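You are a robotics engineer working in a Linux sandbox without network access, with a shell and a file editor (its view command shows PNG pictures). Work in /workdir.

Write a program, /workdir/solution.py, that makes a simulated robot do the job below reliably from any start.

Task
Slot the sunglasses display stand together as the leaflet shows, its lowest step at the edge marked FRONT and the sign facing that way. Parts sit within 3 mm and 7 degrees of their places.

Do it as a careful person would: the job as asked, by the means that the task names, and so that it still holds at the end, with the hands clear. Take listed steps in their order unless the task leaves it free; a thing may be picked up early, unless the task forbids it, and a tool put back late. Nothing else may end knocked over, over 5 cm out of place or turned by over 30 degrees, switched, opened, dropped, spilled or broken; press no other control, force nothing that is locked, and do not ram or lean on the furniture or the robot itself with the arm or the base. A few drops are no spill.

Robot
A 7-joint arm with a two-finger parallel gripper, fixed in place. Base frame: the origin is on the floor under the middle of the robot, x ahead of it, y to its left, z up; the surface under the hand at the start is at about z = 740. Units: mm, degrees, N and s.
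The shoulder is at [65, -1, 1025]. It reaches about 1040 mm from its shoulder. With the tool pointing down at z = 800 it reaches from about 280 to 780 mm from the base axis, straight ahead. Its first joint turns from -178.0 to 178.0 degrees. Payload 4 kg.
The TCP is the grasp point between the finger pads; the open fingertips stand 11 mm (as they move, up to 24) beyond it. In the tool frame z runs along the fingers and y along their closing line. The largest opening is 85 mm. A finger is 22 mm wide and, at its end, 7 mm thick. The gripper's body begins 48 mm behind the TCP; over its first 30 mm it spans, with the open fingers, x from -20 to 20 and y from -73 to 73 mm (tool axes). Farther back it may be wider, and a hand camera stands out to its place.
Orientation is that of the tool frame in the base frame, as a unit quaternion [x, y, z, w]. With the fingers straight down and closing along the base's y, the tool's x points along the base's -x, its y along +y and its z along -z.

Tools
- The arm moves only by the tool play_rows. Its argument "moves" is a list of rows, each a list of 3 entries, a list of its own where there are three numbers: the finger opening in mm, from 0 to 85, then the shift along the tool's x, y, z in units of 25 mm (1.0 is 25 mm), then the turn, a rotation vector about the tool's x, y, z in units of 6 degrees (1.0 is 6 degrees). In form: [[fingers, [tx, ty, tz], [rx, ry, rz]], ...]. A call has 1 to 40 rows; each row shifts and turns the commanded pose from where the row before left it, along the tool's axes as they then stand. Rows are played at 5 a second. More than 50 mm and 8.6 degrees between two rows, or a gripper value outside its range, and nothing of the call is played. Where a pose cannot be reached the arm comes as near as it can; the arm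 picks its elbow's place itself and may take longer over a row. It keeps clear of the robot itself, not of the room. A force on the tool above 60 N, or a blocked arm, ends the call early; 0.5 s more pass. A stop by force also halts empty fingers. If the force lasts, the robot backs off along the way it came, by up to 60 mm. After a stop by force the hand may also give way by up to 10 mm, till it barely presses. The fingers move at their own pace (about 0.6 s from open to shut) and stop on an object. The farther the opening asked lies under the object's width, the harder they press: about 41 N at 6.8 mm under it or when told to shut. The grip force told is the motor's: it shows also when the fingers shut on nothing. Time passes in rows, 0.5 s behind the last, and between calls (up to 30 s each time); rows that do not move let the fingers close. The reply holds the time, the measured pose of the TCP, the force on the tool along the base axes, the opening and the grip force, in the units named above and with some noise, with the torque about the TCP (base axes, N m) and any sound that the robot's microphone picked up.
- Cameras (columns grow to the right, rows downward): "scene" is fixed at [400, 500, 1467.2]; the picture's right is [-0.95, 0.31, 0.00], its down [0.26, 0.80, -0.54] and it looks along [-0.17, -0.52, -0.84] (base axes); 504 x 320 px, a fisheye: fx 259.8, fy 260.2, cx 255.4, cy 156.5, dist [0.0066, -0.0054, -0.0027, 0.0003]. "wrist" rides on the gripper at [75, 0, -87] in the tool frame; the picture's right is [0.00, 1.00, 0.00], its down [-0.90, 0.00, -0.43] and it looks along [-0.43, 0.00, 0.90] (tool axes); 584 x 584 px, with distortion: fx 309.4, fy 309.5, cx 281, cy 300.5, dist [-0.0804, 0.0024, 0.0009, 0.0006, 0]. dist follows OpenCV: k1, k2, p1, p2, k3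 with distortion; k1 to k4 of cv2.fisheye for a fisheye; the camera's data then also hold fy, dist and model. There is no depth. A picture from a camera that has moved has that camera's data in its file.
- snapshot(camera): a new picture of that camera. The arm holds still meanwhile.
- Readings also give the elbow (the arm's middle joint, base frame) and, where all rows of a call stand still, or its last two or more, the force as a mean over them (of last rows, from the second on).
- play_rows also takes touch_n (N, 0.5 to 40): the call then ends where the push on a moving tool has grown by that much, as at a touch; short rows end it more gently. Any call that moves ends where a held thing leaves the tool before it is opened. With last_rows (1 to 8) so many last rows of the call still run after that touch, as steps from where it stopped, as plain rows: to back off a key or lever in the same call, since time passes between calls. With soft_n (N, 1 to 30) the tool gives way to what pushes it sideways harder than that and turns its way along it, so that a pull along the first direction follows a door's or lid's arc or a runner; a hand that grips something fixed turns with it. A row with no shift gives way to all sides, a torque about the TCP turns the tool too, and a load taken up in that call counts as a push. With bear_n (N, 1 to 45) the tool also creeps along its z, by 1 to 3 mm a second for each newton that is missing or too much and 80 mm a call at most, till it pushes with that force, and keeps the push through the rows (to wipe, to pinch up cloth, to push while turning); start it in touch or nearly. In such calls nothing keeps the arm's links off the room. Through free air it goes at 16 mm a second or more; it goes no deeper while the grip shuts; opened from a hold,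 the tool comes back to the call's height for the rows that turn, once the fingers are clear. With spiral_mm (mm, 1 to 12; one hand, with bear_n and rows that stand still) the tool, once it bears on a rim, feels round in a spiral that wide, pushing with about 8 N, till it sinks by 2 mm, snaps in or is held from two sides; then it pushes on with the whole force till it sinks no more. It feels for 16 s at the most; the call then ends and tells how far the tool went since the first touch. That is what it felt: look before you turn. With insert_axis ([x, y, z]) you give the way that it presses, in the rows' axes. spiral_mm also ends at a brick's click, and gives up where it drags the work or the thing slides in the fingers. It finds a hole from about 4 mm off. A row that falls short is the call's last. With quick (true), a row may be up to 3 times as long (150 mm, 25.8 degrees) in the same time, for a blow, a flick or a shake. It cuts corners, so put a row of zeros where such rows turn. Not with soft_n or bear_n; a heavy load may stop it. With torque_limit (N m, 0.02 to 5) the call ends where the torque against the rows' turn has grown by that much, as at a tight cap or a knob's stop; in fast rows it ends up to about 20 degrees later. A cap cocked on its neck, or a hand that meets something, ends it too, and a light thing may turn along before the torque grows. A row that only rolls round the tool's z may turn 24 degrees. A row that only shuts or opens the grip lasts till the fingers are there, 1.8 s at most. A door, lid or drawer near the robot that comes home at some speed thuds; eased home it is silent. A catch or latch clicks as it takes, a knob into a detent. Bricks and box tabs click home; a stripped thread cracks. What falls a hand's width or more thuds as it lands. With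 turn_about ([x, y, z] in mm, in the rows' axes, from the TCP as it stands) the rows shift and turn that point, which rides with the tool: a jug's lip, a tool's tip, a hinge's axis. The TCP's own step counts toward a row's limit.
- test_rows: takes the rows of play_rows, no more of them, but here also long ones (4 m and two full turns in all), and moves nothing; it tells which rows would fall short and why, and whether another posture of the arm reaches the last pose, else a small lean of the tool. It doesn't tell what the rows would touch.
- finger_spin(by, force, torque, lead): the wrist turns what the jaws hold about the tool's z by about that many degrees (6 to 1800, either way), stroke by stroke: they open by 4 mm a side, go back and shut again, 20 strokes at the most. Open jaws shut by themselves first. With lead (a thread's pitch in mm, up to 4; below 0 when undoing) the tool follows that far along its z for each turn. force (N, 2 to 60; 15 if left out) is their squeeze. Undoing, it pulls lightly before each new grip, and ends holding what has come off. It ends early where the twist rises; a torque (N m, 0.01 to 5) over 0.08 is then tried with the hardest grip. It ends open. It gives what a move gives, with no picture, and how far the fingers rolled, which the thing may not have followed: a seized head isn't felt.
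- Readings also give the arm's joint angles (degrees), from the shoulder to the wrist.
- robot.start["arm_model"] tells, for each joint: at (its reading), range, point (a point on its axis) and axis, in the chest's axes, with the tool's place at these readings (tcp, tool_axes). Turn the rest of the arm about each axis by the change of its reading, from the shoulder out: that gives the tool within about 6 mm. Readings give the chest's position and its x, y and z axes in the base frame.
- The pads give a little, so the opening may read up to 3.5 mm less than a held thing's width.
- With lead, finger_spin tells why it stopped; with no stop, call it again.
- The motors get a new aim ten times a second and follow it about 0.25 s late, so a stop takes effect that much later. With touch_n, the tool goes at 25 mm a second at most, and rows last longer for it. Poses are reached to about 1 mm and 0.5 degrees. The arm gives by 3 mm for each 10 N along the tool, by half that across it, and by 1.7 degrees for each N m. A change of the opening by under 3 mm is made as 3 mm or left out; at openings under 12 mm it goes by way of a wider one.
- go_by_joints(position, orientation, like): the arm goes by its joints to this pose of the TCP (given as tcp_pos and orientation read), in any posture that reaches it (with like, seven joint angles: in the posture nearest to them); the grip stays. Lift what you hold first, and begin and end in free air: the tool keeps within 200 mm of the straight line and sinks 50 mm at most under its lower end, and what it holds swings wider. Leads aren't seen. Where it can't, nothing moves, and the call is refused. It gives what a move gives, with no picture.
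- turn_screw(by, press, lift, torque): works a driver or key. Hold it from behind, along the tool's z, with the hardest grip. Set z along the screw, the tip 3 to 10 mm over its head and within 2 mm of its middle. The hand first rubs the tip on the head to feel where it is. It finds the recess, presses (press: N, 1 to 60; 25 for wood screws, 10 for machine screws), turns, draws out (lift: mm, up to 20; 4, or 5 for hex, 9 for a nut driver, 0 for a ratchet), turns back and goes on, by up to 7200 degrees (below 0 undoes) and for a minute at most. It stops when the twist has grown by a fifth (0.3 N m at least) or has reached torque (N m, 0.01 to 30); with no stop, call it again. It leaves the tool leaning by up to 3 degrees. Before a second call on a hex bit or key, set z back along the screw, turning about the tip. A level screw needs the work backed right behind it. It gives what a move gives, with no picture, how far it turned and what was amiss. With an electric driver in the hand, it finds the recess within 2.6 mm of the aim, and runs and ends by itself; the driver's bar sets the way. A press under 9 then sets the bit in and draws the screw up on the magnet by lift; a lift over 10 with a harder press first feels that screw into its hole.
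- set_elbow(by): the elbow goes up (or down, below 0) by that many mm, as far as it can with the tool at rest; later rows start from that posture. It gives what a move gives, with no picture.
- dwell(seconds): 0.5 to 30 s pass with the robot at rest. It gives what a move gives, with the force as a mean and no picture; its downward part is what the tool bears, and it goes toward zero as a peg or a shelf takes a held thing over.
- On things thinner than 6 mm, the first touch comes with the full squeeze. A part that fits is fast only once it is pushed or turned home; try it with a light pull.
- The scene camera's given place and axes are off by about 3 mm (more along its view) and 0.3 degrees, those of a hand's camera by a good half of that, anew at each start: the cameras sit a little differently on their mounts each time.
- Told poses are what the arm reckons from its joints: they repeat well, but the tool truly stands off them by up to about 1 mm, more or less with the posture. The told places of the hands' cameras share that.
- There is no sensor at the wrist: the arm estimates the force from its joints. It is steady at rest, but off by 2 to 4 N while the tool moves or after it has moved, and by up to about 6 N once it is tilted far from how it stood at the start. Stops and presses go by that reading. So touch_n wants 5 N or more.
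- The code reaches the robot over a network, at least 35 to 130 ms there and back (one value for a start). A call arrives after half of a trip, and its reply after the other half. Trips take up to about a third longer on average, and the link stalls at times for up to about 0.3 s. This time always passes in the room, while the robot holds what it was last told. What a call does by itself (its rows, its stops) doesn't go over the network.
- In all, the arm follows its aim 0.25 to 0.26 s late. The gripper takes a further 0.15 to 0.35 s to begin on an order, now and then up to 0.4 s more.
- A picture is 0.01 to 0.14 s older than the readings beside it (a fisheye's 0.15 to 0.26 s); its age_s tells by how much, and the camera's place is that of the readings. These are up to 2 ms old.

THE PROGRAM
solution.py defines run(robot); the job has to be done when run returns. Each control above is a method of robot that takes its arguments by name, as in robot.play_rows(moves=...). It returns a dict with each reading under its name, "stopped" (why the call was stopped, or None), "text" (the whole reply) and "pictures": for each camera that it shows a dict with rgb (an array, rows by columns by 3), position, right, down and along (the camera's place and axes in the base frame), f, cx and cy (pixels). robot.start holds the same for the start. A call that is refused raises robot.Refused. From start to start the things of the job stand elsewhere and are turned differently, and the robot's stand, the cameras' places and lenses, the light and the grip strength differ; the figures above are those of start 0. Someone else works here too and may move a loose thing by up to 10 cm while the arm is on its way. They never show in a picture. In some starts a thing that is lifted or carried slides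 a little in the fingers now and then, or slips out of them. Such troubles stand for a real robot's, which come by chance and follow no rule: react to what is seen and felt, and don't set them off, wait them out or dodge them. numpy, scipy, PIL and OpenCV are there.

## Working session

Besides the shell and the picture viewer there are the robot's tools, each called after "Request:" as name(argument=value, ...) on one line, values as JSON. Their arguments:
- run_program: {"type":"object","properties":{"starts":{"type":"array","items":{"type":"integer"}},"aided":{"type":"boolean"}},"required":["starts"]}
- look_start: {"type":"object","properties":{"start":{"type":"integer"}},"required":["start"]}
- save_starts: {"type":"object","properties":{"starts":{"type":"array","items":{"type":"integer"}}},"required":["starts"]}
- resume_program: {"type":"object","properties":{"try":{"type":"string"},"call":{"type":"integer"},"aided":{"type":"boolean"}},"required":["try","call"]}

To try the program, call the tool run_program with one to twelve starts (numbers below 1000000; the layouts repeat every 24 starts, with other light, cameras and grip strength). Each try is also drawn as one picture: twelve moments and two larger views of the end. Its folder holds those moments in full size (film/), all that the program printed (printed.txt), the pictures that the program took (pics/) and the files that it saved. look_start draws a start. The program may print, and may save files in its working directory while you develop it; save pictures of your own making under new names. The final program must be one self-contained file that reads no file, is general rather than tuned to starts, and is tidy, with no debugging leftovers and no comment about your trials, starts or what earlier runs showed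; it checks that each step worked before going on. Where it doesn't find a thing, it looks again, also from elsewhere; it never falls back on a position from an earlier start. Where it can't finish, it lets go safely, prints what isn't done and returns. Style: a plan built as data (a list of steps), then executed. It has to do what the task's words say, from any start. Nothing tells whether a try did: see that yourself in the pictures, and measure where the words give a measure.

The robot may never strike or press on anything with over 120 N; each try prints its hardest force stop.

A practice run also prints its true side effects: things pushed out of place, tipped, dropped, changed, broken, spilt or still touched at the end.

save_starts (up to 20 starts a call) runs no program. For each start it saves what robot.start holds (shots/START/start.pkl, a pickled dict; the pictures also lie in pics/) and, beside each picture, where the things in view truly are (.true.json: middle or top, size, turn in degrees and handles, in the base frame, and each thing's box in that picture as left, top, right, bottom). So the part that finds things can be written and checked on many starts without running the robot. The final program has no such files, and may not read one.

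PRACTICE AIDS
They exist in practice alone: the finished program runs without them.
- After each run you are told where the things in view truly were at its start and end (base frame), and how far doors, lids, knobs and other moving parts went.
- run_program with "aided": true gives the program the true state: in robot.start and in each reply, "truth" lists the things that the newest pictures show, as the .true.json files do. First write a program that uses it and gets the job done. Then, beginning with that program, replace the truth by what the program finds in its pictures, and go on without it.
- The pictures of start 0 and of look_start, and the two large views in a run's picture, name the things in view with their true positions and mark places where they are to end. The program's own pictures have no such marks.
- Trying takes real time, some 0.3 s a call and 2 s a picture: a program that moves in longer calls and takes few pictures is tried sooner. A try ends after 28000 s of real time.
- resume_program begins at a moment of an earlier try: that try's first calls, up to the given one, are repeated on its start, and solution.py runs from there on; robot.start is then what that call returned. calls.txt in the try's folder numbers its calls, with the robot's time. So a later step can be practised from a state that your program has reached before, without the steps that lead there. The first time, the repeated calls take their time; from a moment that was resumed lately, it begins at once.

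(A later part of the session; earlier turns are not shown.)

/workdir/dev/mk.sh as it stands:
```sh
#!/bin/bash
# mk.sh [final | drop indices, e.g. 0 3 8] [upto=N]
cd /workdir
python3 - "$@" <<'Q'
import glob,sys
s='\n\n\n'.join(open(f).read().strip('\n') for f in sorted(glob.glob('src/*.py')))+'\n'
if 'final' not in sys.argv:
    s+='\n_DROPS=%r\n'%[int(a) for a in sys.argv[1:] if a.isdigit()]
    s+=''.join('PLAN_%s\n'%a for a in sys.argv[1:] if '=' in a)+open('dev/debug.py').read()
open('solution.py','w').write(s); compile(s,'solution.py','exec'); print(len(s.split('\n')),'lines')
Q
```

View /workdir/runs/045_start266/film.png

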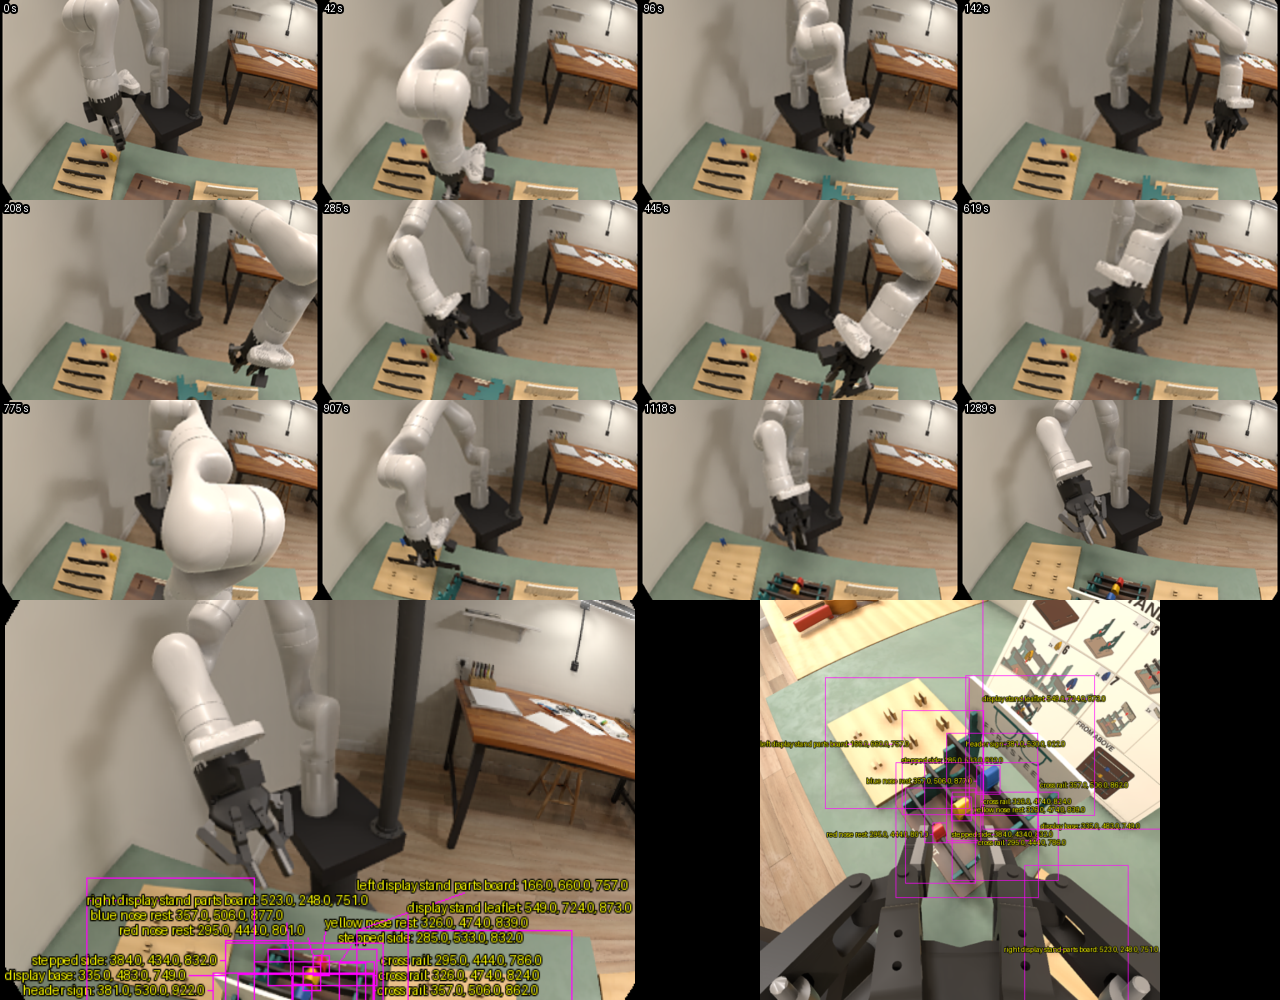

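```bash
cd /workdir; cat src/60_survey.py
```

```text
# ---------------------------------------------------------------- looking about

LOOKING_OPENING = 30
REST_AREA = 700.0
# The least and the most that the table may reach from the base: left and front, right and back.
EXTENT_BOUNDS = (((-600, -240), (560, 200)), ((-400, -150), (600, 600)))
FAINT_PLATE, ROUGH_PLATE, EXACT_PLATE = 0.3, 0.9, 1.14
PLATE_LOOKS = 4
# Where to look, from the base: first in any case, and then while something is missing.
SURVEY = (((-330, -20), (0, 20), (310, -30)),
          ((420, 130), (120, 60), (-120, 60), (-440, 130)),
          ((-300, -90), (0, 100), (300, -90)))


Outcome = collections.namedtuple("Outcome", "score place")


def ranked(outcomes):
    return sorted(outcomes, key=lambda outcome: -outcome.score)


def fit(sights, doubt, pivot, search=True):
    """Moves things together onto their edges; sights lists (view, shape, place, other things).

    Gives the move, which is a shift and a turn about the pivot's axes, and the match. A search
    farther afield has to match clearly better than the edges that lie nearest.
    """
    def move(values):
        return pivot @ pose(values[:3], values[3:]) @ inverse(pivot)

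    def model(values):
        moved = move(values)
        return [inverse(view.camera) @ moved @ place for view, _, place, _ in sights]

    shapes = [(view, shape, others) for view, shape, _, others in sights]
    match = align(shapes, model, doubt, False)
    if search and match.score < 1.42:
        farther = align(shapes, model, doubt)
        match = farther if farther.score > match.score + 0.02 else match
    return move(match.values), match


class Surveyor:
    """Takes pictures from where they tell most, and keeps the scene up to date with them."""

    def __init__(self, arm, scene):
        self.arm, self.scene = arm, scene
        self.palette = None
        self.calibrated, self.former = False, None
        self.random = np.random.default_rng(0)

    def travel(self, goal):
        arm = self.arm
        if self.scene.forearm_room(goal, arm.model.joints(goal), 1) < 0:
            raise Trouble("there is no room for the arm")
        for _ in range(4):
            if arm.cramped(goal):
                self.unwind()
            elif not (path := self.scene.path(arm.aim, goal, arm.opening)):
                if arm.aim[2, 3] > TABLE_Z + 330 or arm.feel(shifted(arm.aim, 70 * Z), 5, 2 * TOUCH):
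                    break
            elif arm.follow(path):
                return
        raise Trouble("there is no clear way for the hand")

    def unwind(self):
        """Brings the arm back into its usual posture: by its joints, as soon as that way is clear."""
        arm, scene, model = self.arm, self.scene, self.arm.model
        bearing = model.bearing(scene.base.middle) + 10
        station = hand_pose(model.shoulder + 400 * heading(bearing) + 120 * Z, bearing)
        for _ in range(6):
            goals = [shifted(arm.aim, rise * Z) for rise in (60, 140)]
            for goal in [goal for goal in goals if goal[2, 3] < station[2, 3]] + [station]:
                strides = int(np.abs(model.joints(goal) - arm.joints).max() / 30) + 1
                way = np.linspace(arm.joints, model.joints(goal), 4 * strides + 1)
                if (model.ease(way[-1]) > 4
                        and all(scene.hand_room(model.tool(joints), arm.opening, 15, *scene.held) > 14
                                for joints in way[1:])
                        and all(arm.swing(model.tool(joints), joints) for joints in way[4::4])):
                    return
            toward = station[:3, 3] - arm.aim[:3, 3]
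            toward = toward[2] * Z if toward[2] > 30 else toward
            arm.glide(shifted(arm.aim, toward * 90 / max(np.linalg.norm(toward), 90)), 20, touch_n=2 * TOUCH)
        arm.swing(station)

    def look_at(self, target, distance, suits=lambda eye: True):
        """A view of the target from a place that suits, or None if there is no such place."""
        for aside in (0.3, -0.3, 0, 0.6, -0.6) if distance < 300 else (0, 0.4, -0.4):
            for tool in self.scene.viewpoints(target, distance, aside, self.arm.aim, self.arm.opening):
                if suits((tool @ MOUNT)[:3, 3]):
                    self.travel(tool)
                    return self.arm.look()
        return None

    def looks(self, thing, distance, count, favoured=lambda direction: True):
        """Up to so many views of a thing, each from a clearly different direction than the others."""
        def suits(eye, likeness, picky):
            direction = unit(eye - thing.middle)
            return (favoured(direction) or not picky) and all(direction @ other < likeness for other in taken)

        taken = []
        for _ in range(count):
            for likeness, picky in ((0.88, True), (0.88, False), (0.97, False)):
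                if view := self.look_at(thing.middle, distance, lambda eye: suits(eye, likeness, picky)):
                    taken.append(unit(view.eye - thing.middle))
                    yield view
                    break

    def hiders(self, view, thing=None):
        """What may stand between the camera and a thing."""
        load = self.scene.load
        hiders = [(shape, place, 0.8) for shape, place in self.scene.others(thing) if len(shape.points)]
        hiders.append((hand_shape(round(view.opening)), view.tool, 2.0))
        return hiders + ([(load.shape, view.tool @ load.hold, 2.0)] if load and load is not thing else [])

    def measure(self, things, views, doubt, search=True, least=0.6):
        """Corrects the places of things that move together, if their edges are found.

        The doubt is along and about level axes, with x along the first thing's length.
        """
        sights = [(view, thing.shape, thing.place, self.hiders(view, thing))
                  for view in views for thing in things]
        pivot = flat(*things[0].middle, yaw_of(things[0].place[:, 0]))
        move, match = fit(sights, doubt, pivot, search)
        match.good = match.points > 12 and match.share > least
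        for thing in things if match.good else ():
            thing.place = move @ thing.place
        return match

    def has_moved(self, thing, view):
        """Whether a view shows a board or the base away from its place, which it corrects otherwise."""
        match = self.measure([thing], [view], (0.7, 0.7, 0, 0, 0, 0.15), least=0.42)
        return match.points > 40 and not match.good

    # ---- the table and what stands on it

    def find_table(self):
        """Looks around from above until the base shows."""
        arm, shoulder = self.arm, self.arm.model.shoulder
        arm.order = LOOKING_OPENING
        arm.move(shifted(arm.aim, max(shoulder[2] + 55 - arm.aim[2, 3], 0) * Z))
        start = arm.model.bearing(arm.aim[:3, 3])
        for turn in (0, 35, -35, 70, -70):
            arm.swing(hand_pose(shoulder + 380 * heading(start + turn) + 65 * Z, start + turn, 15))
            view = arm.look()
            self.palette = Palette(view)
            if self.find_base([view]):
                self.scene.table_frame = self.scene.base.place
                self.find_wall([view])
                return
        raise Trouble("the base is not in sight")

    def find_base(self, views):
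        """Places the base and what is built on it; which end is FRONT is read later."""
        scene = self.scene
        places = find_patches(self.palette, views, "brown", TABLE_Z + BASE_TOP, ((-105, 105), (-88, 88)),
                              ((-125, 125), (-108, 108)), range(0, 180, 3))
        known = "base" in scene.fixtures
        if known and self.measure(scene.stand, views, (4, 4, 0, 0, 0, 1), least=0.65).good:
            return True
        for place in places:
            behind = scene.base.place[:3, 1] if known else place[:3, 3] - scene.model.shoulder
            place = place if place[:3, 1] @ behind > 0 else place @ HALF_TURN
            move = place @ inverse(scene.fixtures.setdefault("base", Thing(BASE, place)).place)
            for thing in scene.stand:
                thing.place = move @ thing.place
            self.measure(scene.stand, views, (5, 5, 0, 0, 0, 1.5))
        return bool(places)

    def find_wall(self, views):
        """The table stands against a wall at its right, so the arm keeps to this side of it."""
        scene = self.scene
        extent = table_extent(self.palette, views, scene.table_frame)
        if scene.table_extent is not None:
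            extent = np.array([np.minimum(extent[0], scene.table_extent[0]),
                               np.maximum(extent[1], scene.table_extent[1])])
        scene.table_extent = extent.clip(*EXTENT_BOUNDS)
        scene.fixtures["wall"] = Thing(WALL, scene.table_frame @ pose(X * (scene.table_extent[1, 0] - 10)))

    def find_fixtures(self, views):
        def on_table(points):
            return scene.inset(points) > 0

        scene = self.scene
        yaw = round(yaw_of(scene.table_frame[:, 0]))
        for place in find_patches(self.palette, views, "white", TABLE_Z, ((-210, 210), (0, 24)),
                                  ((-226, 226), (-24, 24)), range(yaw - 30, yaw + 31, 2), area=on_table):
            scene.fixtures["leaflet"] = Thing(LEAFLET, place)
            self.measure([scene.fixtures["leaflet"]], views, (15, 4, 0, 0, 0, 1.5), least=0.5)
        for place in find_patches(self.palette, views, "wood", TABLE_Z + BOARD_TOP, ((-125, 125),) * 2,
                                  ((-145, 145),) * 2, range(yaw - 45, yaw + 45, 3), 2, on_table):
            left = apply(inverse(scene.table_frame), place[:3, 3])[0] < 0
            name, shape = ("side board", SIDE_BOARD) if left else ("rail board", RAIL_BOARD)
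            scene.fixtures[name] = Thing(shape, place)
            self.measure([scene.fixtures[name]], views, (5, 5, 0, 0, 0, 1.5), least=0.4)

    def survey(self):
        """Looks over the table and finds all the things on it anew."""
        scene, views = self.scene, []
        self.former = scene.loose if scene.loose or scene.built else self.former
        scene.ghosts += [(part.shape, part.place) for part in scene.things if part.kind in PLATE_KINDS]
        if scene.table_frame is None:
            self.find_table()
        for spots in SURVEY:
            earlier = list(views)
            for spot in spots:
                target = apply(scene.table_frame, (*spot, 0))
                if view := self.look_at(target, 440, lambda eye: all(
                        np.linalg.norm(eye - other.eye) > 130 for other in earlier)):
                    views.append(view)
                    self.find_wall([view])
            self.find_things(views)
            if not self.calibrated:
                self.calibrate()
                for view in views:
                    view.camera = view.told @ self.arm.correction
                self.find_things(views)
            for name, part in reversed(list(scene.built.items())):
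                bears = any(name in other.step.onto for other in scene.built.values())
                if not (bears or self.confirm(part, views)):
                    del scene.built[name]
            for kind in PLATE_KINDS:
                for _ in range(scene.missing(kind)):
                    self.find_strays(kind, views)
            if not any(scene.missing(step.kind) > 0 for step in PLAN):
                return

    def find_things(self, views):
        self.scene.loose = []
        if not self.find_base(views):
            raise Trouble("the base is not in sight")
        self.find_fixtures(views)
        for board, holder in self.scene.holders():
            kind = next(kind for kind in PLATE_KINDS if holder in kind.holders)
            if self.scene.missing(kind) > 0:
                self.spot_in_holder(kind, board.place @ flat(0, holder.y, BOARD_TOP), views)
        for kind in REST_KINDS:
            if self.scene.missing(kind) > 0:
                self.spot_rest(kind, views)

    def find_strays(self, kind, views):
        """Adds plates that are neither in their holders nor in the stand, if a close look bears them out."""
        scene, tried = self.scene, []
        guesses = [part.place for part in self.former or () if part.kind is kind]
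        for score, place in self.plate_places(Thing(kind.shape, None, kind), views, guesses):
            part = Thing(kind.shape, place, kind)
            if (score > FAINT_PLATE and scene.missing(kind) > 0 and len(tried) < 3
                    and part.middle[2] < TABLE_Z + 200 and scene.inset(part.middle) > 0
                    and all(np.linalg.norm(part.middle - point) > 90 for point in tried)):
                tried.append(part.middle)
                scene.loose.append(part)
                if not self.inspect_plate(part):
                    scene.loose.remove(part)

    def calibrate(self):
        """Finds how the camera sits on the hand, and FRONT, from three views of the base."""
        base, views = self.scene.base, []
        bearing = self.arm.model.bearing(base.middle)
        for yaw in bearing + np.array([-85, 0, 85]):
            self.travel(hand_pose(base.middle + 125 * Z - 40 * heading(yaw), yaw))
            views.append(self.arm.look())

        def moved(values):
            return base.place @ pose(values[:3], values[3] * Z)

        def model(values):
            return [inverse(view.told @ pose(values[4:7], values[7:])) @ moved(values) for view in views]

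        match = align([(view, BASE, self.hiders(view, base)) for view in views], model,
                      (3, 3, 0.2, 1, 2, 2, 2, 0.2, 0.2, 0.2))
        if match.share < 0.75:
            raise Trouble("the base is not where it was")
        base.place, self.arm.correction = moved(match.values), pose(match.values[4:7], match.values[7:])
        label = np.array([(x, y, BASE_TOP) for x in range(-34, 35, 2) for y in range(-84, -60, 2)])
        base.place = max((base.place, base.place @ HALF_TURN), key=lambda place: sum(
            self.palette.share(view, apply(place, label), "white") for view in views))
        self.calibrated = True

    # ---- the loose parts

    def spot_in_holder(self, kind, place, views):
        """Adds a plate if the views show it at about this place; faintly will do if it is expected."""
        expected = self.former is None or any(gap(part.place, place)[0] < 12 for part in self.former)
        turns = (pose(), HALF_TURN) if kind is SIDE_KIND else (pose(),)
        parts = [Thing(kind.shape, place @ turn, kind) for turn in turns]
        matches = [self.measure([part], views, (5, 2, 0, 1, 0, 1), least=0.42 if expected else 0.6)
                   for part in parts]
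        match, part = max(zip(matches, parts), key=lambda pair: pair[0].share)
        if match.good:
            part.measured = match.share > 0.6 and match.score > 1.0 and kind is not SIGN_KIND
            self.scene.loose.append(part)

    def worth(self, view, part):
        """How much each pixel speaks for or against a plate there; nothing where it could hide."""
        own = cv2.morphologyEx(self.palette.mask(view, *part.kind.colours), cv2.MORPH_OPEN, np.ones((2, 2)))
        own = cv2.dilate(own, cv2.getStructuringElement(cv2.MORPH_CROSS, (3, 3)))
        ground = self.palette.mask(view, "table", "wood", "brown")
        columns, rows = np.meshgrid(*[np.arange(1.5, size, 4) for size in own.shape[::-1]])
        points = view.on_level(np.c_[columns.ravel(), rows.ravel()], TABLE_Z)
        hiders = [(shape, place, margin + 2.5) for shape, place, margin in self.hiders(view, part)
                  if shape not in TOPS]
        clear = (self.scene.inset(points) > 4) & view.unhidden(points, hiders)
        base = self.scene.base.place
        on_top = view.on_level(view.project(points), TABLE_Z + BASE_TOP)
        clear &= view.unhidden(points, [(BASE, base, 2.0)]) | (
            np.abs(apply(inverse(base), on_top)[:, :2]) < BASE.high[:2] - 4).all(1)
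        clear = cv2.resize(clear.reshape(rows.shape).astype(np.float32), own.shape[::-1])
        return cv2.GaussianBlur((own - (1 - own) * (0.3 + 0.7 * ground)) * clear, (0, 0), 1.2)

    def plate_places(self, plate, views, guesses):
        """Places where a plate would rest on something and suit colours and edges, the best first.

        Each comes with its score: up to 1.5 for the edges and 0.5 for the colour.
        """
        def rated(place):
            plate.place = place
            match = self.measure([plate], views, (2.5, 2.5, 2.5, 3, 1.5, 1.5), least=0)
            face = apply(plate.place, plate.shape.face)
            colour = np.hstack([view.sample(worth, view.project(face)[None], 0)
                                for view, worth in zip(views, worths)])
            colour = colour.sum() / (np.abs(colour).sum() + 30)
            if plate.shape is SIGN and plate.stands:
                # Its shaded face takes on the colour of what it stands on.
                colour = max(colour, 0)
            room = clearance(plate.shape, plate.place, self.scene.others(plate), 7)
            score = (min(match.points / 100, 1) * match.score + 0.5 * colour
                     - 0.08 * max(room - 2, 0) - 0.15 * max(-room - 1.5, 0))
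            return Outcome(score, plate.place)

        worths = [self.worth(view, plate) for view in views]
        search = PlateSearch(views, worths, plate.shape, self.scene.levels, self.random)
        guesses = [Thing(plate.shape, guess) for guess in guesses]
        guesses = [guess.place for guess in guesses] + [
            guess.leaned(angle) for guess in guesses if guess.stands for angle in (0, 3.5, -3.5, 7, -7)]
        before, middle = plate.place, pose(plate.shape.middle)
        outcomes = ranked(map(rated, guesses + search.places(True, 6) + search.places(False, 6)))
        flip = middle @ pose(turn=180 * X) @ inverse(middle)
        outcomes += [rated(place @ flip) for _, place in outcomes[:1]]
        plate.place = before
        return ranked(outcomes)

    def settle_plate(self, plate, views):
        """Places a plate exactly, if the views allow it and tell its top from its foot.

        The fewer views there are, the clearer they have to be.
        """
        margin = 0.04 * (PLATE_LOOKS - len(views))
        (score, place), *more = self.plate_places(plate, views, [plate.place])
        if score > ROUGH_PLATE:
            plate.place = place
        plate.measured = score > EXACT_PLATE + 2 * margin and all(
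            other.score < score - margin for other in more if other.place[:3, 2] @ place[:3, 2] < 0)
        if not plate.measured:
            return False
        self.lay_flat(plate, views)
        if plate.shape is SIGN:
            face = self.printed_face(plate, views)
            plate.place, plate.measured = plate.place @ (HALF_TURN if face > 0 else pose()), face != 0
        return plate.measured

    def lay_flat(self, plate, views):
        """Takes a plate to lie flat on the level under it if that suits the views about as well."""
        def rated(place):
            plate.place = place
            return self.measure([plate], views, (1, 1, 0, 0, 0, 0.7), False).score, plate.place

        up, middle = plate.place[:3, 1] * np.sign(plate.place[2, 1]), plate.middle
        for level in self.scene.levels(middle):
            if abs(middle[2] - level - HALF) < 2.5 and up[2] > 0.985:
                flatten = pose((*middle[:2], level + HALF), np.degrees(np.cross(up, Z))) @ pose(-middle)
                (score, place), (flat_score, flat_place) = map(rated, (plate.place, flatten @ plate.place))
                plate.place = flat_place if flat_score > score - 0.1 else place

    def printed_face(self, sign, views):
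        """-1 or 1 for the face, along y, that bears the sign's print; 0 if no view tells."""
        x, z = np.meshgrid(np.arange(-54, 54), np.arange(14, 60))
        inks = {}
        for view in views:
            facing = unit(view.eye - sign.middle) @ sign.place[:3, 1]
            points = apply(sign.place, np.dstack([x, np.full(x.shape, np.sign(facing) * HALF), z]))
            seen = view.unhidden(points.reshape(-1, 3), self.hiders(view, sign)).reshape(x.shape)
            if abs(facing) > 0.4 and seen.mean() > 0.75:
                shade = cv2.GaussianBlur(view.sample(view.rgb, view.project(points)).mean(-1), (0, 0), 0.7)
                blank = cv2.morphologyEx(shade, cv2.MORPH_CLOSE, np.ones((9, 9)))
                ink = np.percentile((1 - shade / blank)[seen], 88)
                inks[np.sign(facing)] = max(ink, inks.get(np.sign(facing), 0))
        face = max(inks, key=inks.get, default=0)
        return face if inks.get(face, 0) > 0.08 else -face

    def blob(self, view, kind, z):
        """A rest's patch in a view, over the table and not among the prints on leaflet or sign."""
        prints = [(shape, place, 2.0) for shape, place in self.scene.others() if shape in (LEAFLET, SIGN)]

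        def allowed(point):
            return self.scene.inset(point) > -20 and view.unhidden(point[None], prints)[0]

        return find_blob(self.palette, view, kind.colours[0], REST_AREA, z, allowed)

    def rest_places(self, blobs):
        """Places of a rest that suit its patches, the best first: on a free seat, or else on the ground."""
        point = max(blobs, key=lambda blob: blob.area).point
        for seat in self.scene.free_seats():
            if np.linalg.norm(apply(seat, REST.middle) - point) < 20:
                outcomes = ranked(Outcome(outline_score(blobs, REST, seat @ perch), seat @ perch)
                                  for perch in PERCHES)
                if outcomes[0].score > 0.65:
                    return outcomes
        if point[2] > TABLE_Z + 50:
            return []
        blobs = [blob for blob in blobs if np.linalg.norm(blob.point - point) < 50]
        return silhouette_places(blobs, REST, REST_STANCES, self.scene.levels(point))

    def spot_rest(self, kind, views):
        """Adds a rest to the scene, roughly, if the views show it."""
        for z in [apply(seat, REST.middle)[2] for seat in self.scene.free_seats()] + [TABLE_Z + 18]:
            blobs = [blob for view in views if (blob := self.blob(view, kind, z))]
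            for _, place in self.rest_places(blobs) if blobs else ():
                return self.scene.loose.append(Thing(REST, place, kind))

    def inspect(self, part):
        """Finds just how a loose part stands or lies, from close views in different directions."""
        if not (self.inspect_rest if part.shape is REST else self.inspect_plate)(part):
            self.scene.loose.remove(part)
            raise Trouble(f"the {part.kind.name} is not where it was")

    def inspect_plate(self, plate):
        def faces(direction):
            return len(views) % 2 or abs(direction @ plate.place[:3, 1]) > 0.45

        views = []
        self.scene.ghosts.append((plate.shape, plate.place))
        for view in self.looks(plate, 280, PLATE_LOOKS, faces):
            views.append(view)
            if len(views) > 1 and self.settle_plate(plate, views):
                return True
        return False

    def inspect_rest(self, rest):
        views, blobs = [], []
        for view in self.looks(rest, 190, 5):
            if blob := self.blob(view, rest.kind, rest.middle[2]):
                if np.linalg.norm(blob.point - rest.middle) > 35:
                    views, blobs, rest.place = [], [], shifted(rest.place, blob.point - rest.middle)
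                blobs.append(blob)
            views.append(view)
            if blobs and len(views) + len(blobs) > 3 and self.settle_rest(rest, views, blobs):
                return True
        return False

    def settle_rest(self, rest, views, blobs):
        """Gives a rest the place that suits its outline and its edges; it may lean on something."""
        guess, outcomes = rest.place, [Outcome(0, rest.place)]
        for (_, place), loose in itertools.product(self.rest_places(blobs)[:6], (False, True)):
            rest.place = place
            doubt = (1.5, 1.5, 2, 5, 5, 4) if loose else (1.2, 1.2, 0.2, 0.2, 0.2, 4)
            share = self.measure([rest], views, doubt, least=0).share
            score = share + 0.5 * outline_score(blobs, REST, rest.place) - 0.08 * loose
            outcomes.append(Outcome(score, rest.place))
        score, place = ranked(outcomes)[0]
        rest.measured = score > 0.93
        rest.place = place if rest.measured else guess
        return rest.measured

    def watch_rests(self, view):
        """Notes any loose rest that the view shows away from where it was."""
        for rest in [part for part in self.scene.loose if part.shape is REST]:
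            blob = self.blob(view, rest.kind, rest.middle[2])
            if blob and np.linalg.norm(np.cross(rest.middle - view.eye, view.rays(blob.centre)[0])) > 20:
                self.scene.loose.remove(rest)
                self.spot_rest(rest.kind, [view])

    # ---- the parts in the stand

    def shows_home(self, part, views):
        """Whether the views show a part of the stand in its place, and the sign facing FRONT."""
        self.measure(self.scene.stand, views, (1, 1, 0, 0, 0, 0.4))
        placed = part.place
        match = self.measure([part], views, (1.2, 1.2, 1, 1.5, 0.7, 0.8))
        home = match.good and match.worst > 0.45 and self.scene.is_home(part.step, part.place)
        home = home and (part.shape is not SIGN or self.printed_face(part, views) < 0)
        part.place = placed
        return home

    def sticks_out(self, rest, view):
        """Whether a view shows a rest's colour well outside the outline that it should have."""
        blob = self.blob(view, rest.kind, rest.middle[2])
        roomy = apply(rest.place, REST.corners + 2 * np.sign(REST.corners - REST.middle))
        return bool(blob) and np.linalg.norm(blob.point - rest.middle) < 25 and blob.beyond(roomy) > 0.075

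    def confirm(self, part, views):
        """Whether a part of the stand is in its place; it gets closer looks if the views do not show it."""
        closer = self.looks(part, 260, 2, lambda direction: direction @ self.scene.base.place[:3, 1] < -0.45)
        for batch in itertools.chain([views], ([view] for view in closer)):
            home = self.shows_home(part, batch)
            if part.shape is REST and any(self.sticks_out(part, view) for view in batch):
                return False
            if home:
                return True
        return False
```

```bash
cd /workdir; cat src/50_scene.py; cat dev/debug.py; cat dev/s.py; ls runs/045_start256/pics | head -20; ls runs/045_start256/pics | wc -l
```

```text
# ---------------------------------------------------------------- the scene and ways through it

WAY_ROOM = 15.0
TIGHT_ROOM = 1.0
FOREARM_RADIUS = 62.0
TABLE = Shape([], [box((-1500, 1500), (-1500, 1500), (-300, 0))])
WALL = Shape([], [box((0, 300), (-1500, 1500), (-300, 1500))])
COLUMN = Shape([], [box((-75, 75), (-75, 75), (-300, 90))])
TOPS = {BASE: BASE_TOP, RAIL_BOARD: BOARD_TOP, SIDE_BOARD: BOARD_TOP}


class Thing:
    """Something in the scene. A part has a kind; in the hand it has a grasp and a hold, which is
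    its pose in the tool's frame; in the stand it has the step that put it there."""

    def __init__(self, shape, place, kind=None):
        self.shape, self.place, self.kind = shape, place, kind
        self.grasp = self.hold = self.step = None
        self.measured, self.setbacks = False, 0

    @property
    def middle(self):
        return apply(self.place, self.shape.middle)

    @property
    def upright(self):
        return self.place[2, 2] > 0.99

    @property
    def on_end(self):
        return self.shape is not REST and abs(self.place[2, 0]) > 0.95

    @property
    def stands(self):
        """Whether this is a plate that stands on one of its edges, as in a slot."""
        return self.shape is not REST and abs(self.place[2, 1]) < 0.2

    def leaned(self, angle):
        """The place of a standing plate that leans about its foot by this angle, toward its y."""
        normal, lowest = self.place[:3, 1], apply(self.place, self.shape.corners)[:, 2].min()
        foot = pose(self.middle + (normal[2] * normal - Z) * (self.middle[2] - lowest - 5))
        turn = (angle + np.degrees(np.arcsin(normal[2]))) * np.cross(Z, normal)
        return foot @ pose(turn=turn) @ inverse(foot) @ self.place


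class Scene:
    """What is known of the things around the arm.

    Ghosts are places where a plate may be while it is being looked for; the hand keeps clear of them.
    """

    def __init__(self, model):
        self.model = model
        self.fixtures = {"table": Thing(TABLE, flat(0, 0, TABLE_Z)),
                         "column": Thing(COLUMN, pose(model.shoulder))}
        self.loose, self.built, self.load, self.ghosts = [], {}, None, []
        self.table_frame = self.table_extent = None
        self.random = np.random.default_rng(0)

    @property
    def base(self):
        return self.fixtures["base"]

    @property
    def stand(self):
        return [self.base] + list(self.built.values())

    @property
    def held(self):
        """The part in the hand and its hold, or nothing."""
        return (self.load, self.load.hold) if self.load else ()

    @property
    def things(self):
        return [*self.fixtures.values(), *self.loose, *self.built.values()]

    def others(self, *without):
        return [(thing.shape, thing.place) for thing in self.things if thing not in without]

    def missing(self, kind):
        """How many parts of a kind the plan needs beyond those that are known."""
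        known = sum(thing.kind is kind for thing in self.things)
        return sum(step.kind is kind for step in PLAN) - known

    def holders(self):
        """Each holder on the boards that are known, with its board."""
        boards = (("side board", SIGN_HOLDERS + SIDE_HOLDERS), ("rail board", RAIL_HOLDERS))
        return [(self.fixtures[name], holder) for name, holders in boards
                if name in self.fixtures for holder in holders]

    def inset(self, points):
        """How far points lie inside the table's edges."""
        local = apply(inverse(self.table_frame), points)[..., :2]
        return np.minimum(local - self.table_extent[0], self.table_extent[1] - local).min(-1)

    def levels(self, point):
        """The heights on which a thing at about this point may rest."""
        levels = [TABLE_Z]
        for thing in [thing for thing in self.fixtures.values() if thing.shape in TOPS]:
            beyond = (np.abs(apply(inverse(thing.place), point)) - thing.shape.high)[:2].max()
            if beyond < -25:
                return [TABLE_Z + TOPS[thing.shape]]
            levels += [TABLE_Z + TOPS[thing.shape]] * int(beyond < 15)
        return levels

    def free_seats(self):
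        """The places for rests that are still empty on the rails in the stand."""
        return [self.base.place @ step.place for step in PLAN
                if step.kind in REST_KINDS and step.name not in self.built and step.onto[0] in self.built]

    def is_home(self, step, place):
        """Whether a part at this place sits where the step wants it."""
        for turn in step.kind.turns:
            home, shape = self.base.place @ step.place @ turn, step.kind.shape
            distance, angle = gap(place @ pose(shape.middle), home @ pose(shape.middle))
            farthest = np.linalg.norm(apply(place, shape.corners) - apply(home, shape.corners), axis=1).max()
            if distance < 3 and angle < 6 and farthest < 6:
                return True
        return False

    def hand_room(self, tool, opening, limit, part=None, hold=None):
        """The room around the hand, and around the part if it is held."""
        others = self.others(part) + self.ghosts
        limit = clearance(hand_hull(round(opening)), tool, others, limit, TIGHT_ROOM / 2)
        if hold is not None and limit > 0:
            limit = clearance(part.shape, tool @ hold, others, limit, TIGHT_ROOM / 2)
        return limit

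    def forearm_room(self, tool, joints, limit, part=None):
        forearm = self.model.forearm(tool, joints)
        for shape, place in self.others(part):
            if shape is not COLUMN and limit > 0:
                local = apply(inverse(place), forearm)
                limit = shape.nearness(local, limit + FOREARM_RADIUS) - FOREARM_RADIUS
        return limit

    def room(self, tool, opening, limit, part=None, hold=None):
        """The room around hand, held part and forearm; -1 out of reach."""
        joints = self.model.joints(tool)
        if self.model.ease(joints) < 0:
            return -1.0
        return self.forearm_room(tool, joints, self.hand_room(tool, opening, limit, part, hold), part)

    def waypoints(self, ends):
        points = []
        for end in ends:
            inward = -heading(self.model.bearing(self.model.wrist(end)))
            upright = hand_pose(end[:3, 3], yaw_of(np.cross(Z, end[:3, 1])))
            points += [end @ pose(-back * Z) for back in (50, 120)]
            for tool in [end, upright] if gap(end, upright)[1] > 10 else [end]:
                points += [shifted(tool, rise * Z + pull * inward) for rise, pull in
                           itertools.product((0, 45, 100, 170, 250), (-80, 0, 90, 190)) if rise or pull]
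        for bearing in np.linspace(*[self.model.bearing(end[:3, 3]) for end in ends], 3):
            middle = self.model.shoulder + 400 * heading(bearing) + 50 * Z
            points += [hand_pose(middle, bearing + turn) for turn in (-70, 0, 70)]
        return points

    def bow(self, ends, height):
        """Waypoints on the way by the joints from one end to the other, raised by about so many degrees."""
        first, last = self.model.joints(np.array(ends))
        shares = np.linspace(0, 1, 16)[1:-1, None]
        rises = 2 * np.sqrt(shares * (1 - shares)) * height * np.array((0, -1, 0, -0.8, 0, 0.8, 0))
        return [self.model.tool(joints) for joints in first + shares * (last - first) + rises]

    def scattered(self, ends):
        """Waypoints at random above and around the ends."""
        steps = self.random.normal(0, 1, (60, 2, 3)) * self.random.random((60, 1, 1))
        return [shifted(end, 110 * np.r_[shift[:2], abs(shift[2])]) @ pose(turn=25 * turn)
                for end in ends for shift, turn in steps]

    def path(self, start, goal, opening):
        """A clear path for the hand and what it holds, or None."""
        ends = [start, goal]
        usual, bows = self.waypoints(ends), [self.bow(ends, height) for height in (14, 22, 32)]
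        for waypoints in (usual, *bows, usual + bows[1] + self.scattered(ends)):
            if path := self.shortest(ends + waypoints, opening):
                return path
        return None

    def shortest(self, nodes, opening):
        """The shortest clear path from the first node to the second, or None.

        A held part is kept over the table if it can be. Only legs that would be used are checked.
        """
        load = self.held
        ends = [(end[:3, 3], self.room(end, opening, WAY_ROOM, *load)) for end in nodes[:2]]

        def clear(tool):
            needs = [max(room - 1.5, 0.1) + max(np.linalg.norm(tool[:3, 3] - point) / 5 - 7, 0)
                     for point, room in ends]
            need = min(WAY_ROOM, *needs)
            return self.room(tool, opening, need + 0.5, *load) >= need

        @functools.cache
        def node_clear(k):
            return k < 2 or clear(nodes[k])

        @functools.cache
        def leg_clear(i, j):
            count = int(way_length(nodes[i], nodes[j]) / 16) + 2
            tools = np.array([between(nodes[i], nodes[j], k / count) for k in range(count + 1)])
            joints = self.model.joints(tools)
            if self.model.ease(joints[1:-1]).min() < 0 or np.abs(np.diff(joints, axis=0)).max() > 22:
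                return False
            return all(clear(tools[k]) for k in sorted(range(1, count), key=lambda k: -(k & -k)))

        tolls = [30 + (4 * max(110 - self.inset(apply(node @ load[1], load[0].shape.middle)), 0)
                       if load else 0) for node in nodes]
        lengths = way_length(np.array(nodes), np.array(nodes)[:, None]) + np.add.outer(tolls, tolls)
        for _ in range(1500):
            _, toward = dijkstra(lengths, indices=1, return_predecessors=True)
            if toward[0] < 0:
                break
            order = [0]
            while order[-1] != 1:
                order.append(toward[order[-1]])
            legs = zip(order, order[1:])
            if blocked := [k for k in order if not node_clear(k)]:
                lengths[blocked] = lengths[:, blocked] = 0
            elif leg := next((leg for leg in legs if not leg_clear(*sorted(leg))), None):
                lengths[leg] = lengths[leg[::-1]] = 0
            else:
                return [nodes[k] for k in order[1:]]
        return None

    def viewpoints(self, target, distance, aside, start, opening):
        """Hand poses from which the camera sees the target past the fingers, the nearest first."""
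        ahead = apply(MOUNT, distance * unit((aside, -0.3, 1)))
        bearing = self.model.bearing(target) + self.random.uniform(-12, 12)
        sway = self.random.uniform(-5, 5)
        tools = [(hand_pose(target, bearing + turn, lean + sway) @ pose(-ahead),
                  abs(turn) + 4 * abs(lean - 15))
                 for turn in range(-120, 121, 30) for lean in (15, 0, 30, 45)]
        for tool, _ in sorted(tools, key=lambda item: 2 * item[1] + way_length(start, item[0])):
            joints = self.model.joints(tool)
            if self.model.ease(joints) > 4 and joints[1] > 4 and self.room(tool, opening, 21) > 20:
                yield tool


# ================= development wrapper (not part of the final program)
import pickle, sys, time, traceback
np.set_printoptions(precision=2,suppress=True,linewidth=200)
_LOG=[]; _SHOTS=[]; _B=[None]
_NAMES={id(v):k for k,v in list(globals().items()) if isinstance(v,Shape)}
def _who(d=2,n=3):
    out=[]; f=sys._getframe(d)
    while f and len(out)<n:
        if not f.f_code.co_name.startswith(('_','<')): out.append(f.f_code.co_name)
        f=f.f_back
    return '<'.join(out)
def _log(*a): _LOG.append(f"{_B[0].arm.reading['clock'] if _B[0] else 0:6.1f} "+' '.join(str(x) for x in a))
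def _wrap(cls,name,after,before=None):
    old=getattr(cls,name)
    def _new(self,*a,**k):
        if before: before(self,*a,**k)
        t=time.process_time(); r=old(self,*a,**k); t=time.process_time()-t
        after(self,r,*a,**k)
        if t>3: _log('  slow',name,round(t,1))
        return r
    setattr(cls,name,_new)
def _a_look(self,v):
    sc=_B[0].scene; v.index=len(_SHOTS)
    th=[(_NAMES[id(t.shape)],t.place,t.kind.name if t.kind else '',t in sc.loose) for t in [*sc.fixtures.values(),*sc.loose,*sc.built.values()]]
    _SHOTS.append(dict(tag=_who(),rgb=v.rgb.astype('u1'),camera=v.camera,tool=v.tool,opening=v.opening,things=th,load=(_NAMES[id(sc.load.shape)],sc.load.hold) if sc.load else None,truth=_T[0],extent=sc.table_extent))
    _log(f'look#{v.index}',_who())
_T=[None]
_wrap(Arm,'look',_a_look)
def _a_play(self,r,poses,**o):
    rd=self.reading
    if r or o or _who(2,4).count('lower') or rd.get('sound') or 'sound' in rd['text']:
        _log('  play',_who(2,3),len(poses),(r or '')[:70],'z %.1f'%self.tool[2,3],'aim %.1f'%poses[-1][2,3],'F',rd['force'],'w',self.opening,rd['finger_force'],[l for l in rd['text'].split('\n') if 'sound' in l or 'heard' in l])
_wrap(Arm,'play',_a_play)
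_KNOWN=('clock','tcp_pos','orientation','force','ft_torque','grip_width','finger_force','joint angles','elbow','joints allow','chest ')
def _a_note(s,r,reply):
    for l in reply['text'].split('\n'):
        if 'leant' in l: _log('LEANT',_who(2,4),l,s.tool[:3,3].round(),s.joints.round())
        elif l and not l.startswith(_KNOWN): _log('  text',l[:160])
_wrap(Arm,'note',_a_note)
_wrap(Arm,'grip',lambda s,r,o:_log('  grip',o,'->',s.opening,s.reading['finger_force']))
def _a_move(s,r,*a,**k):
    if abs(s.reading['joint angles'][2])>45: _log('  q3',s.reading['joint angles'],_who())
_wrap(Arm,'move',_a_move)
_wrap(Arm,'reach',lambda s,r,g,*a:r or _log('  NOT REACHED',_who(),np.round(gap(s.tool,g),1),s.tool[:3,3],g[:3,3],s.joints,s.model.joints(g),s.reading['text'].split('\n')[-1][:150]))
_wrap(Arm,'swing',lambda s,r,g,*a:_log('  swing' if r else '  NO SWING',_who(2,1),np.round(gap(s.tool,g),1),s.joints.round(),'' if r else s.model.joints(g).round()))
_wrap(Arm,'follow',lambda s,r,p:_log('  went',len(p),s.tool[:3,3].round(),'q',np.round(s.reading['joint angles']),'w',s.opening))
_wrap(Surveyor,'measure',lambda s,m,things,views,*a,**k:_who(2,1) not in ('settle_rest','plate_places') and _log('  fit',_who(2,1),_NAMES[id(things[0].shape)],len(things),m.values,round(m.points),round(m.share,2),round(m.worst,2),'ok' if m.good else 'BAD'))
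_wrap(Surveyor,'calibrate',lambda s,r:_log('  calib',s.arm.correction[:3,3],turn_of(s.arm.correction),s.scene.base.place[:3,3],round(yaw_of(s.scene.base.place[:,0]),1)))
_wrap(Surveyor,'survey',lambda s,r:_log('  survey',[(n,t.place[:2,3].round().tolist(),round(yaw_of(t.place[:,0]))) for n,t in s.scene.fixtures.items()][2:],[(t.kind.name,t.middle.round().tolist()) for t in s.scene.loose],s.scene.table_extent.round().ravel()))
_wrap(Surveyor,'settle_rest',lambda s,r,rest,v,b:_log('  settle',rest.kind.name,r,rest.middle.round(1),'up',rest.place[2,:3]))
_wrap(Surveyor,'settle_plate',lambda s,r,rest,b:_log('  settle',rest.kind.name,r,rest.middle.round(1),'up',rest.place[2,:3]))
_wrap(Surveyor,'plate_places',lambda s,r,p,v,g:_log('  plate_places',p.kind.name,len(v),[round(float(x),2) for x,_ in r[:3]],*((apply(r[0][1],p.shape.middle).round(1),r[0][1][2,:3]) if r else ())))
_wrap(Surveyor,'shows_home',lambda s,r,p,v:r or _log('  NOT shown home',p.step.name,len(v)))
_wrap(Surveyor,'unwind',lambda s,r:_log('UNWOUND',np.round(s.arm.reading['joint angles'])),lambda s:_log('unwinding',np.round(s.arm.reading['joint angles'])))
_wrap(Builder,'graze',lambda s,r,g:_log('  grazed z %.1f'%s.arm.tool[2,3],s.arm.reading['force']))
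_wrap(Scene,'path',lambda *a,**k:None)
def _a_tr(s,r,part,step):
    if not r: return _log('no transfer',step.name)
    g,lift,spot,tip=r
    if gap(tip,pose())[1]>1: _log('TIP',turn_of(tip))
    _log('transfer',step.name,'lean',np.round(leans_of(part.place@g.hand)),'>',np.round(leans_of(spot.place@g.hand)),'w',g.width,g.opening,'tcp in part',g.hand[:3,3].round(),'lift',lift.round(),'to','ROUGH' if spot.rough else 'stand' if spot.step else 'holder' if spot.entry else 'table',spot.place[:3,3].round(),'up',spot.place[2,:3].round(1))
_wrap(Planner,'transfer',_a_tr)
_wrap(Builder,'reach_for',lambda s,r,*a:_log('  took',r))
_H=[None]
def _a_hold(s,r,part,v):
    e=part.hold@inverse(_H[0]); c=pose(10*Z); e=inverse(c)@e@c; _log('  hold',e[:3,3],turn_of(e))
_wrap(Builder,'measure_hold',_a_hold,lambda s,part,v:_H.__setitem__(0,part.hold))
_fit=fit
def fit(*a,**k):
    r=_fit(*a,**k)
    if 'measure_hold' in _who(1,2): _log('  fit hold',r[1].values,round(r[1].points),round(r[1].share,2),round(r[1].worst,2))
    return r
_wrap(Builder,'lower',lambda s,r,home,spot:_log('  lower',r,'above home %.1f'%(s.arm.tool[2,3]-home[2,3])))
_wrap(Builder,'accept',lambda s,r,part,step:_log('DONE',step.name))
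_wrap(Builder,'__init__',lambda s,r,robot:_B.__setitem__(0,s))
if 'PLAN_upto' in globals():
    _co=Builder.carry_out; Builder.carry_out=lambda s,plan:_co(s,plan[:PLAN_upto])
if 'PLAN_skew' in globals():
    _SK=set(); _put=Builder.put; _lower=Builder.lower; _N=STAND_NUDGES
    def _skewed(self,part,spot):
        global STAND_NUDGES
        if spot.step and part.shape is REST and spot.step.name not in _SK:
            _SK.add(spot.step.name); r=np.random.default_rng(int(abs(self.arm.tool[0,3]*1000))%100000)
            STAND_NUDGES=((r.choice((-1,1))*r.uniform(3.2,6),0),); Builder.lower=lambda *a:_lower(*a) or True; _log('SKEWED',STAND_NUDGES)
        try: return _put(self,part,spot)
        finally: STAND_NUDGES=_N; Builder.lower=_lower
    Builder.put=_skewed
_wrap(Surveyor,'sticks_out',lambda s,r,p,v:r and _log('  STICKS OUT',p.step.name,v.index))
_follow=Arm.follow
def _dropping(self,path):
    b=_B[0]; k=len(b.scene.built)
    if b.scene.load and k in _DROPS and gap(self.aim,path[-1])[0]>40:
        _DROPS.remove(k); r=np.random.default_rng(int(abs(self.tool[0,3]*1000))%100000+k)
        pts=[self.aim]+path; L=np.cumsum([0]+[gap(a,c)[0] for a,c in zip(pts,pts[1:])]); u=r.uniform(0.05,0.95)*L[-1]; i=np.searchsorted(L,u)
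        at=between(pts[i-1],pts[i],(u-L[i-1])/(L[i]-L[i-1])); tilt=r.normal(0,1,3)*(4,4,0)
        at=shifted(at,6*Z)@pose(turn=tilt); _follow(self,path[:i-1]+[at]); self.order=min(b.scene.load.grasp.width+14,85)
        d=unit(pts[i][:3,3]-pts[i-1][:3,3]+1e-3)*(1,1,0)
        self.play([shifted(at,d*s) for s in (0,0,6,14,20)])
        self.grip(0); _log('DROPPED at',self.tool[:3,3].round(),'%.2f'%(u/L[-1])); raise Trouble('dropped for practice')
    return _follow(self,path)
Arm.follow=_dropping
_ti=Trouble.__init__
def _tinit(self,*a): _ti(self,*a); _log('TROUBLE',_who(2,4),*a)
Trouble.__init__=_tinit
_run=run
def run(robot):
    snap=robot.snapshot
    def _snap(**k):
        r=snap(**k); _T[0]=r.get('truth'); return r
    robot.snapshot=_snap
    try: _run(robot)
    except BaseException: _log('CRASH',traceback.format_exc()); raise
    finally:
        _log('END',len(_B[0].scene.built))
        open('log.txt','w').write('\n'.join(_LOG)+'\n'); pickle.dump(_SHOTS,open('shots.pkl','wb'))
from lib import *
a=sys.argv[1:]; run=a[0]
idx=[int(x) for x in a[1:] if x.isdigit()]
show(run,idx,min(3,len(idx)),460 if len(idx)>2 else 700,'raw' not in a)
000_scene.json
000_scene.png
000_wrist.json
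000_wrist.png
005_wrist.json
005_wrist.png
007_wrist.json
007_wrist.png
011_wrist.json
011_wrist.png
013_wrist.json
013_wrist.png
017_wrist.json
017_wrist.png
022_wrist.json
022_wrist.png
028_wrist.json
028_wrist.png
037_wrist.json
037_wrist.png
168
```

```bash
cd /workdir; cp solution.py final_v9.py; for s in 256 258 259; do echo == $s; grep -c . runs/045_start$s/calls.txt; awk '{print $3}' runs/045_start$s/calls.txt | sort | uniq -c; ls runs/045_start$s/pics | grep wrist.png | head -45 | tr '\n' ' '; echo; done; dev/mk.sh upto=2
```

```text
== 256
659
    659 s
000_wrist.png 005_wrist.png 007_wrist.png 011_wrist.png 013_wrist.png 017_wrist.png 022_wrist.png 028_wrist.png 037_wrist.png 044_wrist.png 056_wrist.png 071_wrist.png 085_wrist.png 092_wrist.png 104_wrist.png 119_wrist.png 125_wrist.png 130_wrist.png 134_wrist.png 137_wrist.png 142_wrist.png 146_wrist.png 148_wrist.png 154_wrist.png 161_wrist.png 163_wrist.png 174_wrist.png 184_wrist.png 191_wrist.png 200_wrist.png 203_wrist.png 213_wrist.png 215_wrist.png 229_wrist.png 243_wrist.png 254_wrist.png 262_wrist.png 268_wrist.png 272_wrist.png 286_wrist.png 291_wrist.png 297_wrist.png 302_wrist.png 315_wrist.png 320_wrist.png 
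== 258
608
    608 s
000_wrist.png 005_wrist.png 007_wrist.png 010_wrist.png 012_wrist.png 016_wrist.png 021_wrist.png 028_wrist.png 036_wrist.png 043_wrist.png 052_wrist.png 067_wrist.png 090_wrist.png 094_wrist.png 102_wrist.png 105_wrist.png 107_wrist.png 114_wrist.png 120_wrist.png 134_wrist.png 141_wrist.png 143_wrist.png 158_wrist.png 163_wrist.png 170_wrist.png 177_wrist.png 191_wrist.png 196_wrist.png 204_wrist.png 213_wrist.png 220_wrist.png 232_wrist.png 246_wrist.png 257_wrist.png 263_wrist.png 267_wrist.png 281_wrist.png 292_wrist.png 299_wrist.png 303_wrist.png 317_wrist.png 320_wrist.png 325_wrist.png 331_wrist.png 336_wrist.png 
== 259
708
    708 s
000_wrist.png 005_wrist.png 010_wrist.png 013_wrist.png 016_wrist.png 020_wrist.png 025_wrist.png 031_wrist.png 039_wrist.png 046_wrist.png 053_wrist.png 069_wrist.png 077_wrist.png 085_wrist.png 092_wrist.png 102_wrist.png 115_wrist.png 133_wrist.png 138_wrist.png 156_wrist.png 165_wrist.png 171_wrist.png 174_wrist.png 184_wrist.png 188_wrist.png 192_wrist.png 199_wrist.png 201_wrist.png 212_wrist.png 225_wrist.png 232_wrist.png 239_wrist.png 254_wrist.png 259_wrist.png 265_wrist.png 274_wrist.png 277_wrist.png 281_wrist.png 287_wrist.png 295_wrist.png 310_wrist.png 329_wrist.png 339_wrist.png 348_wrist.png 361_wrist.png 
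2578 lines
```

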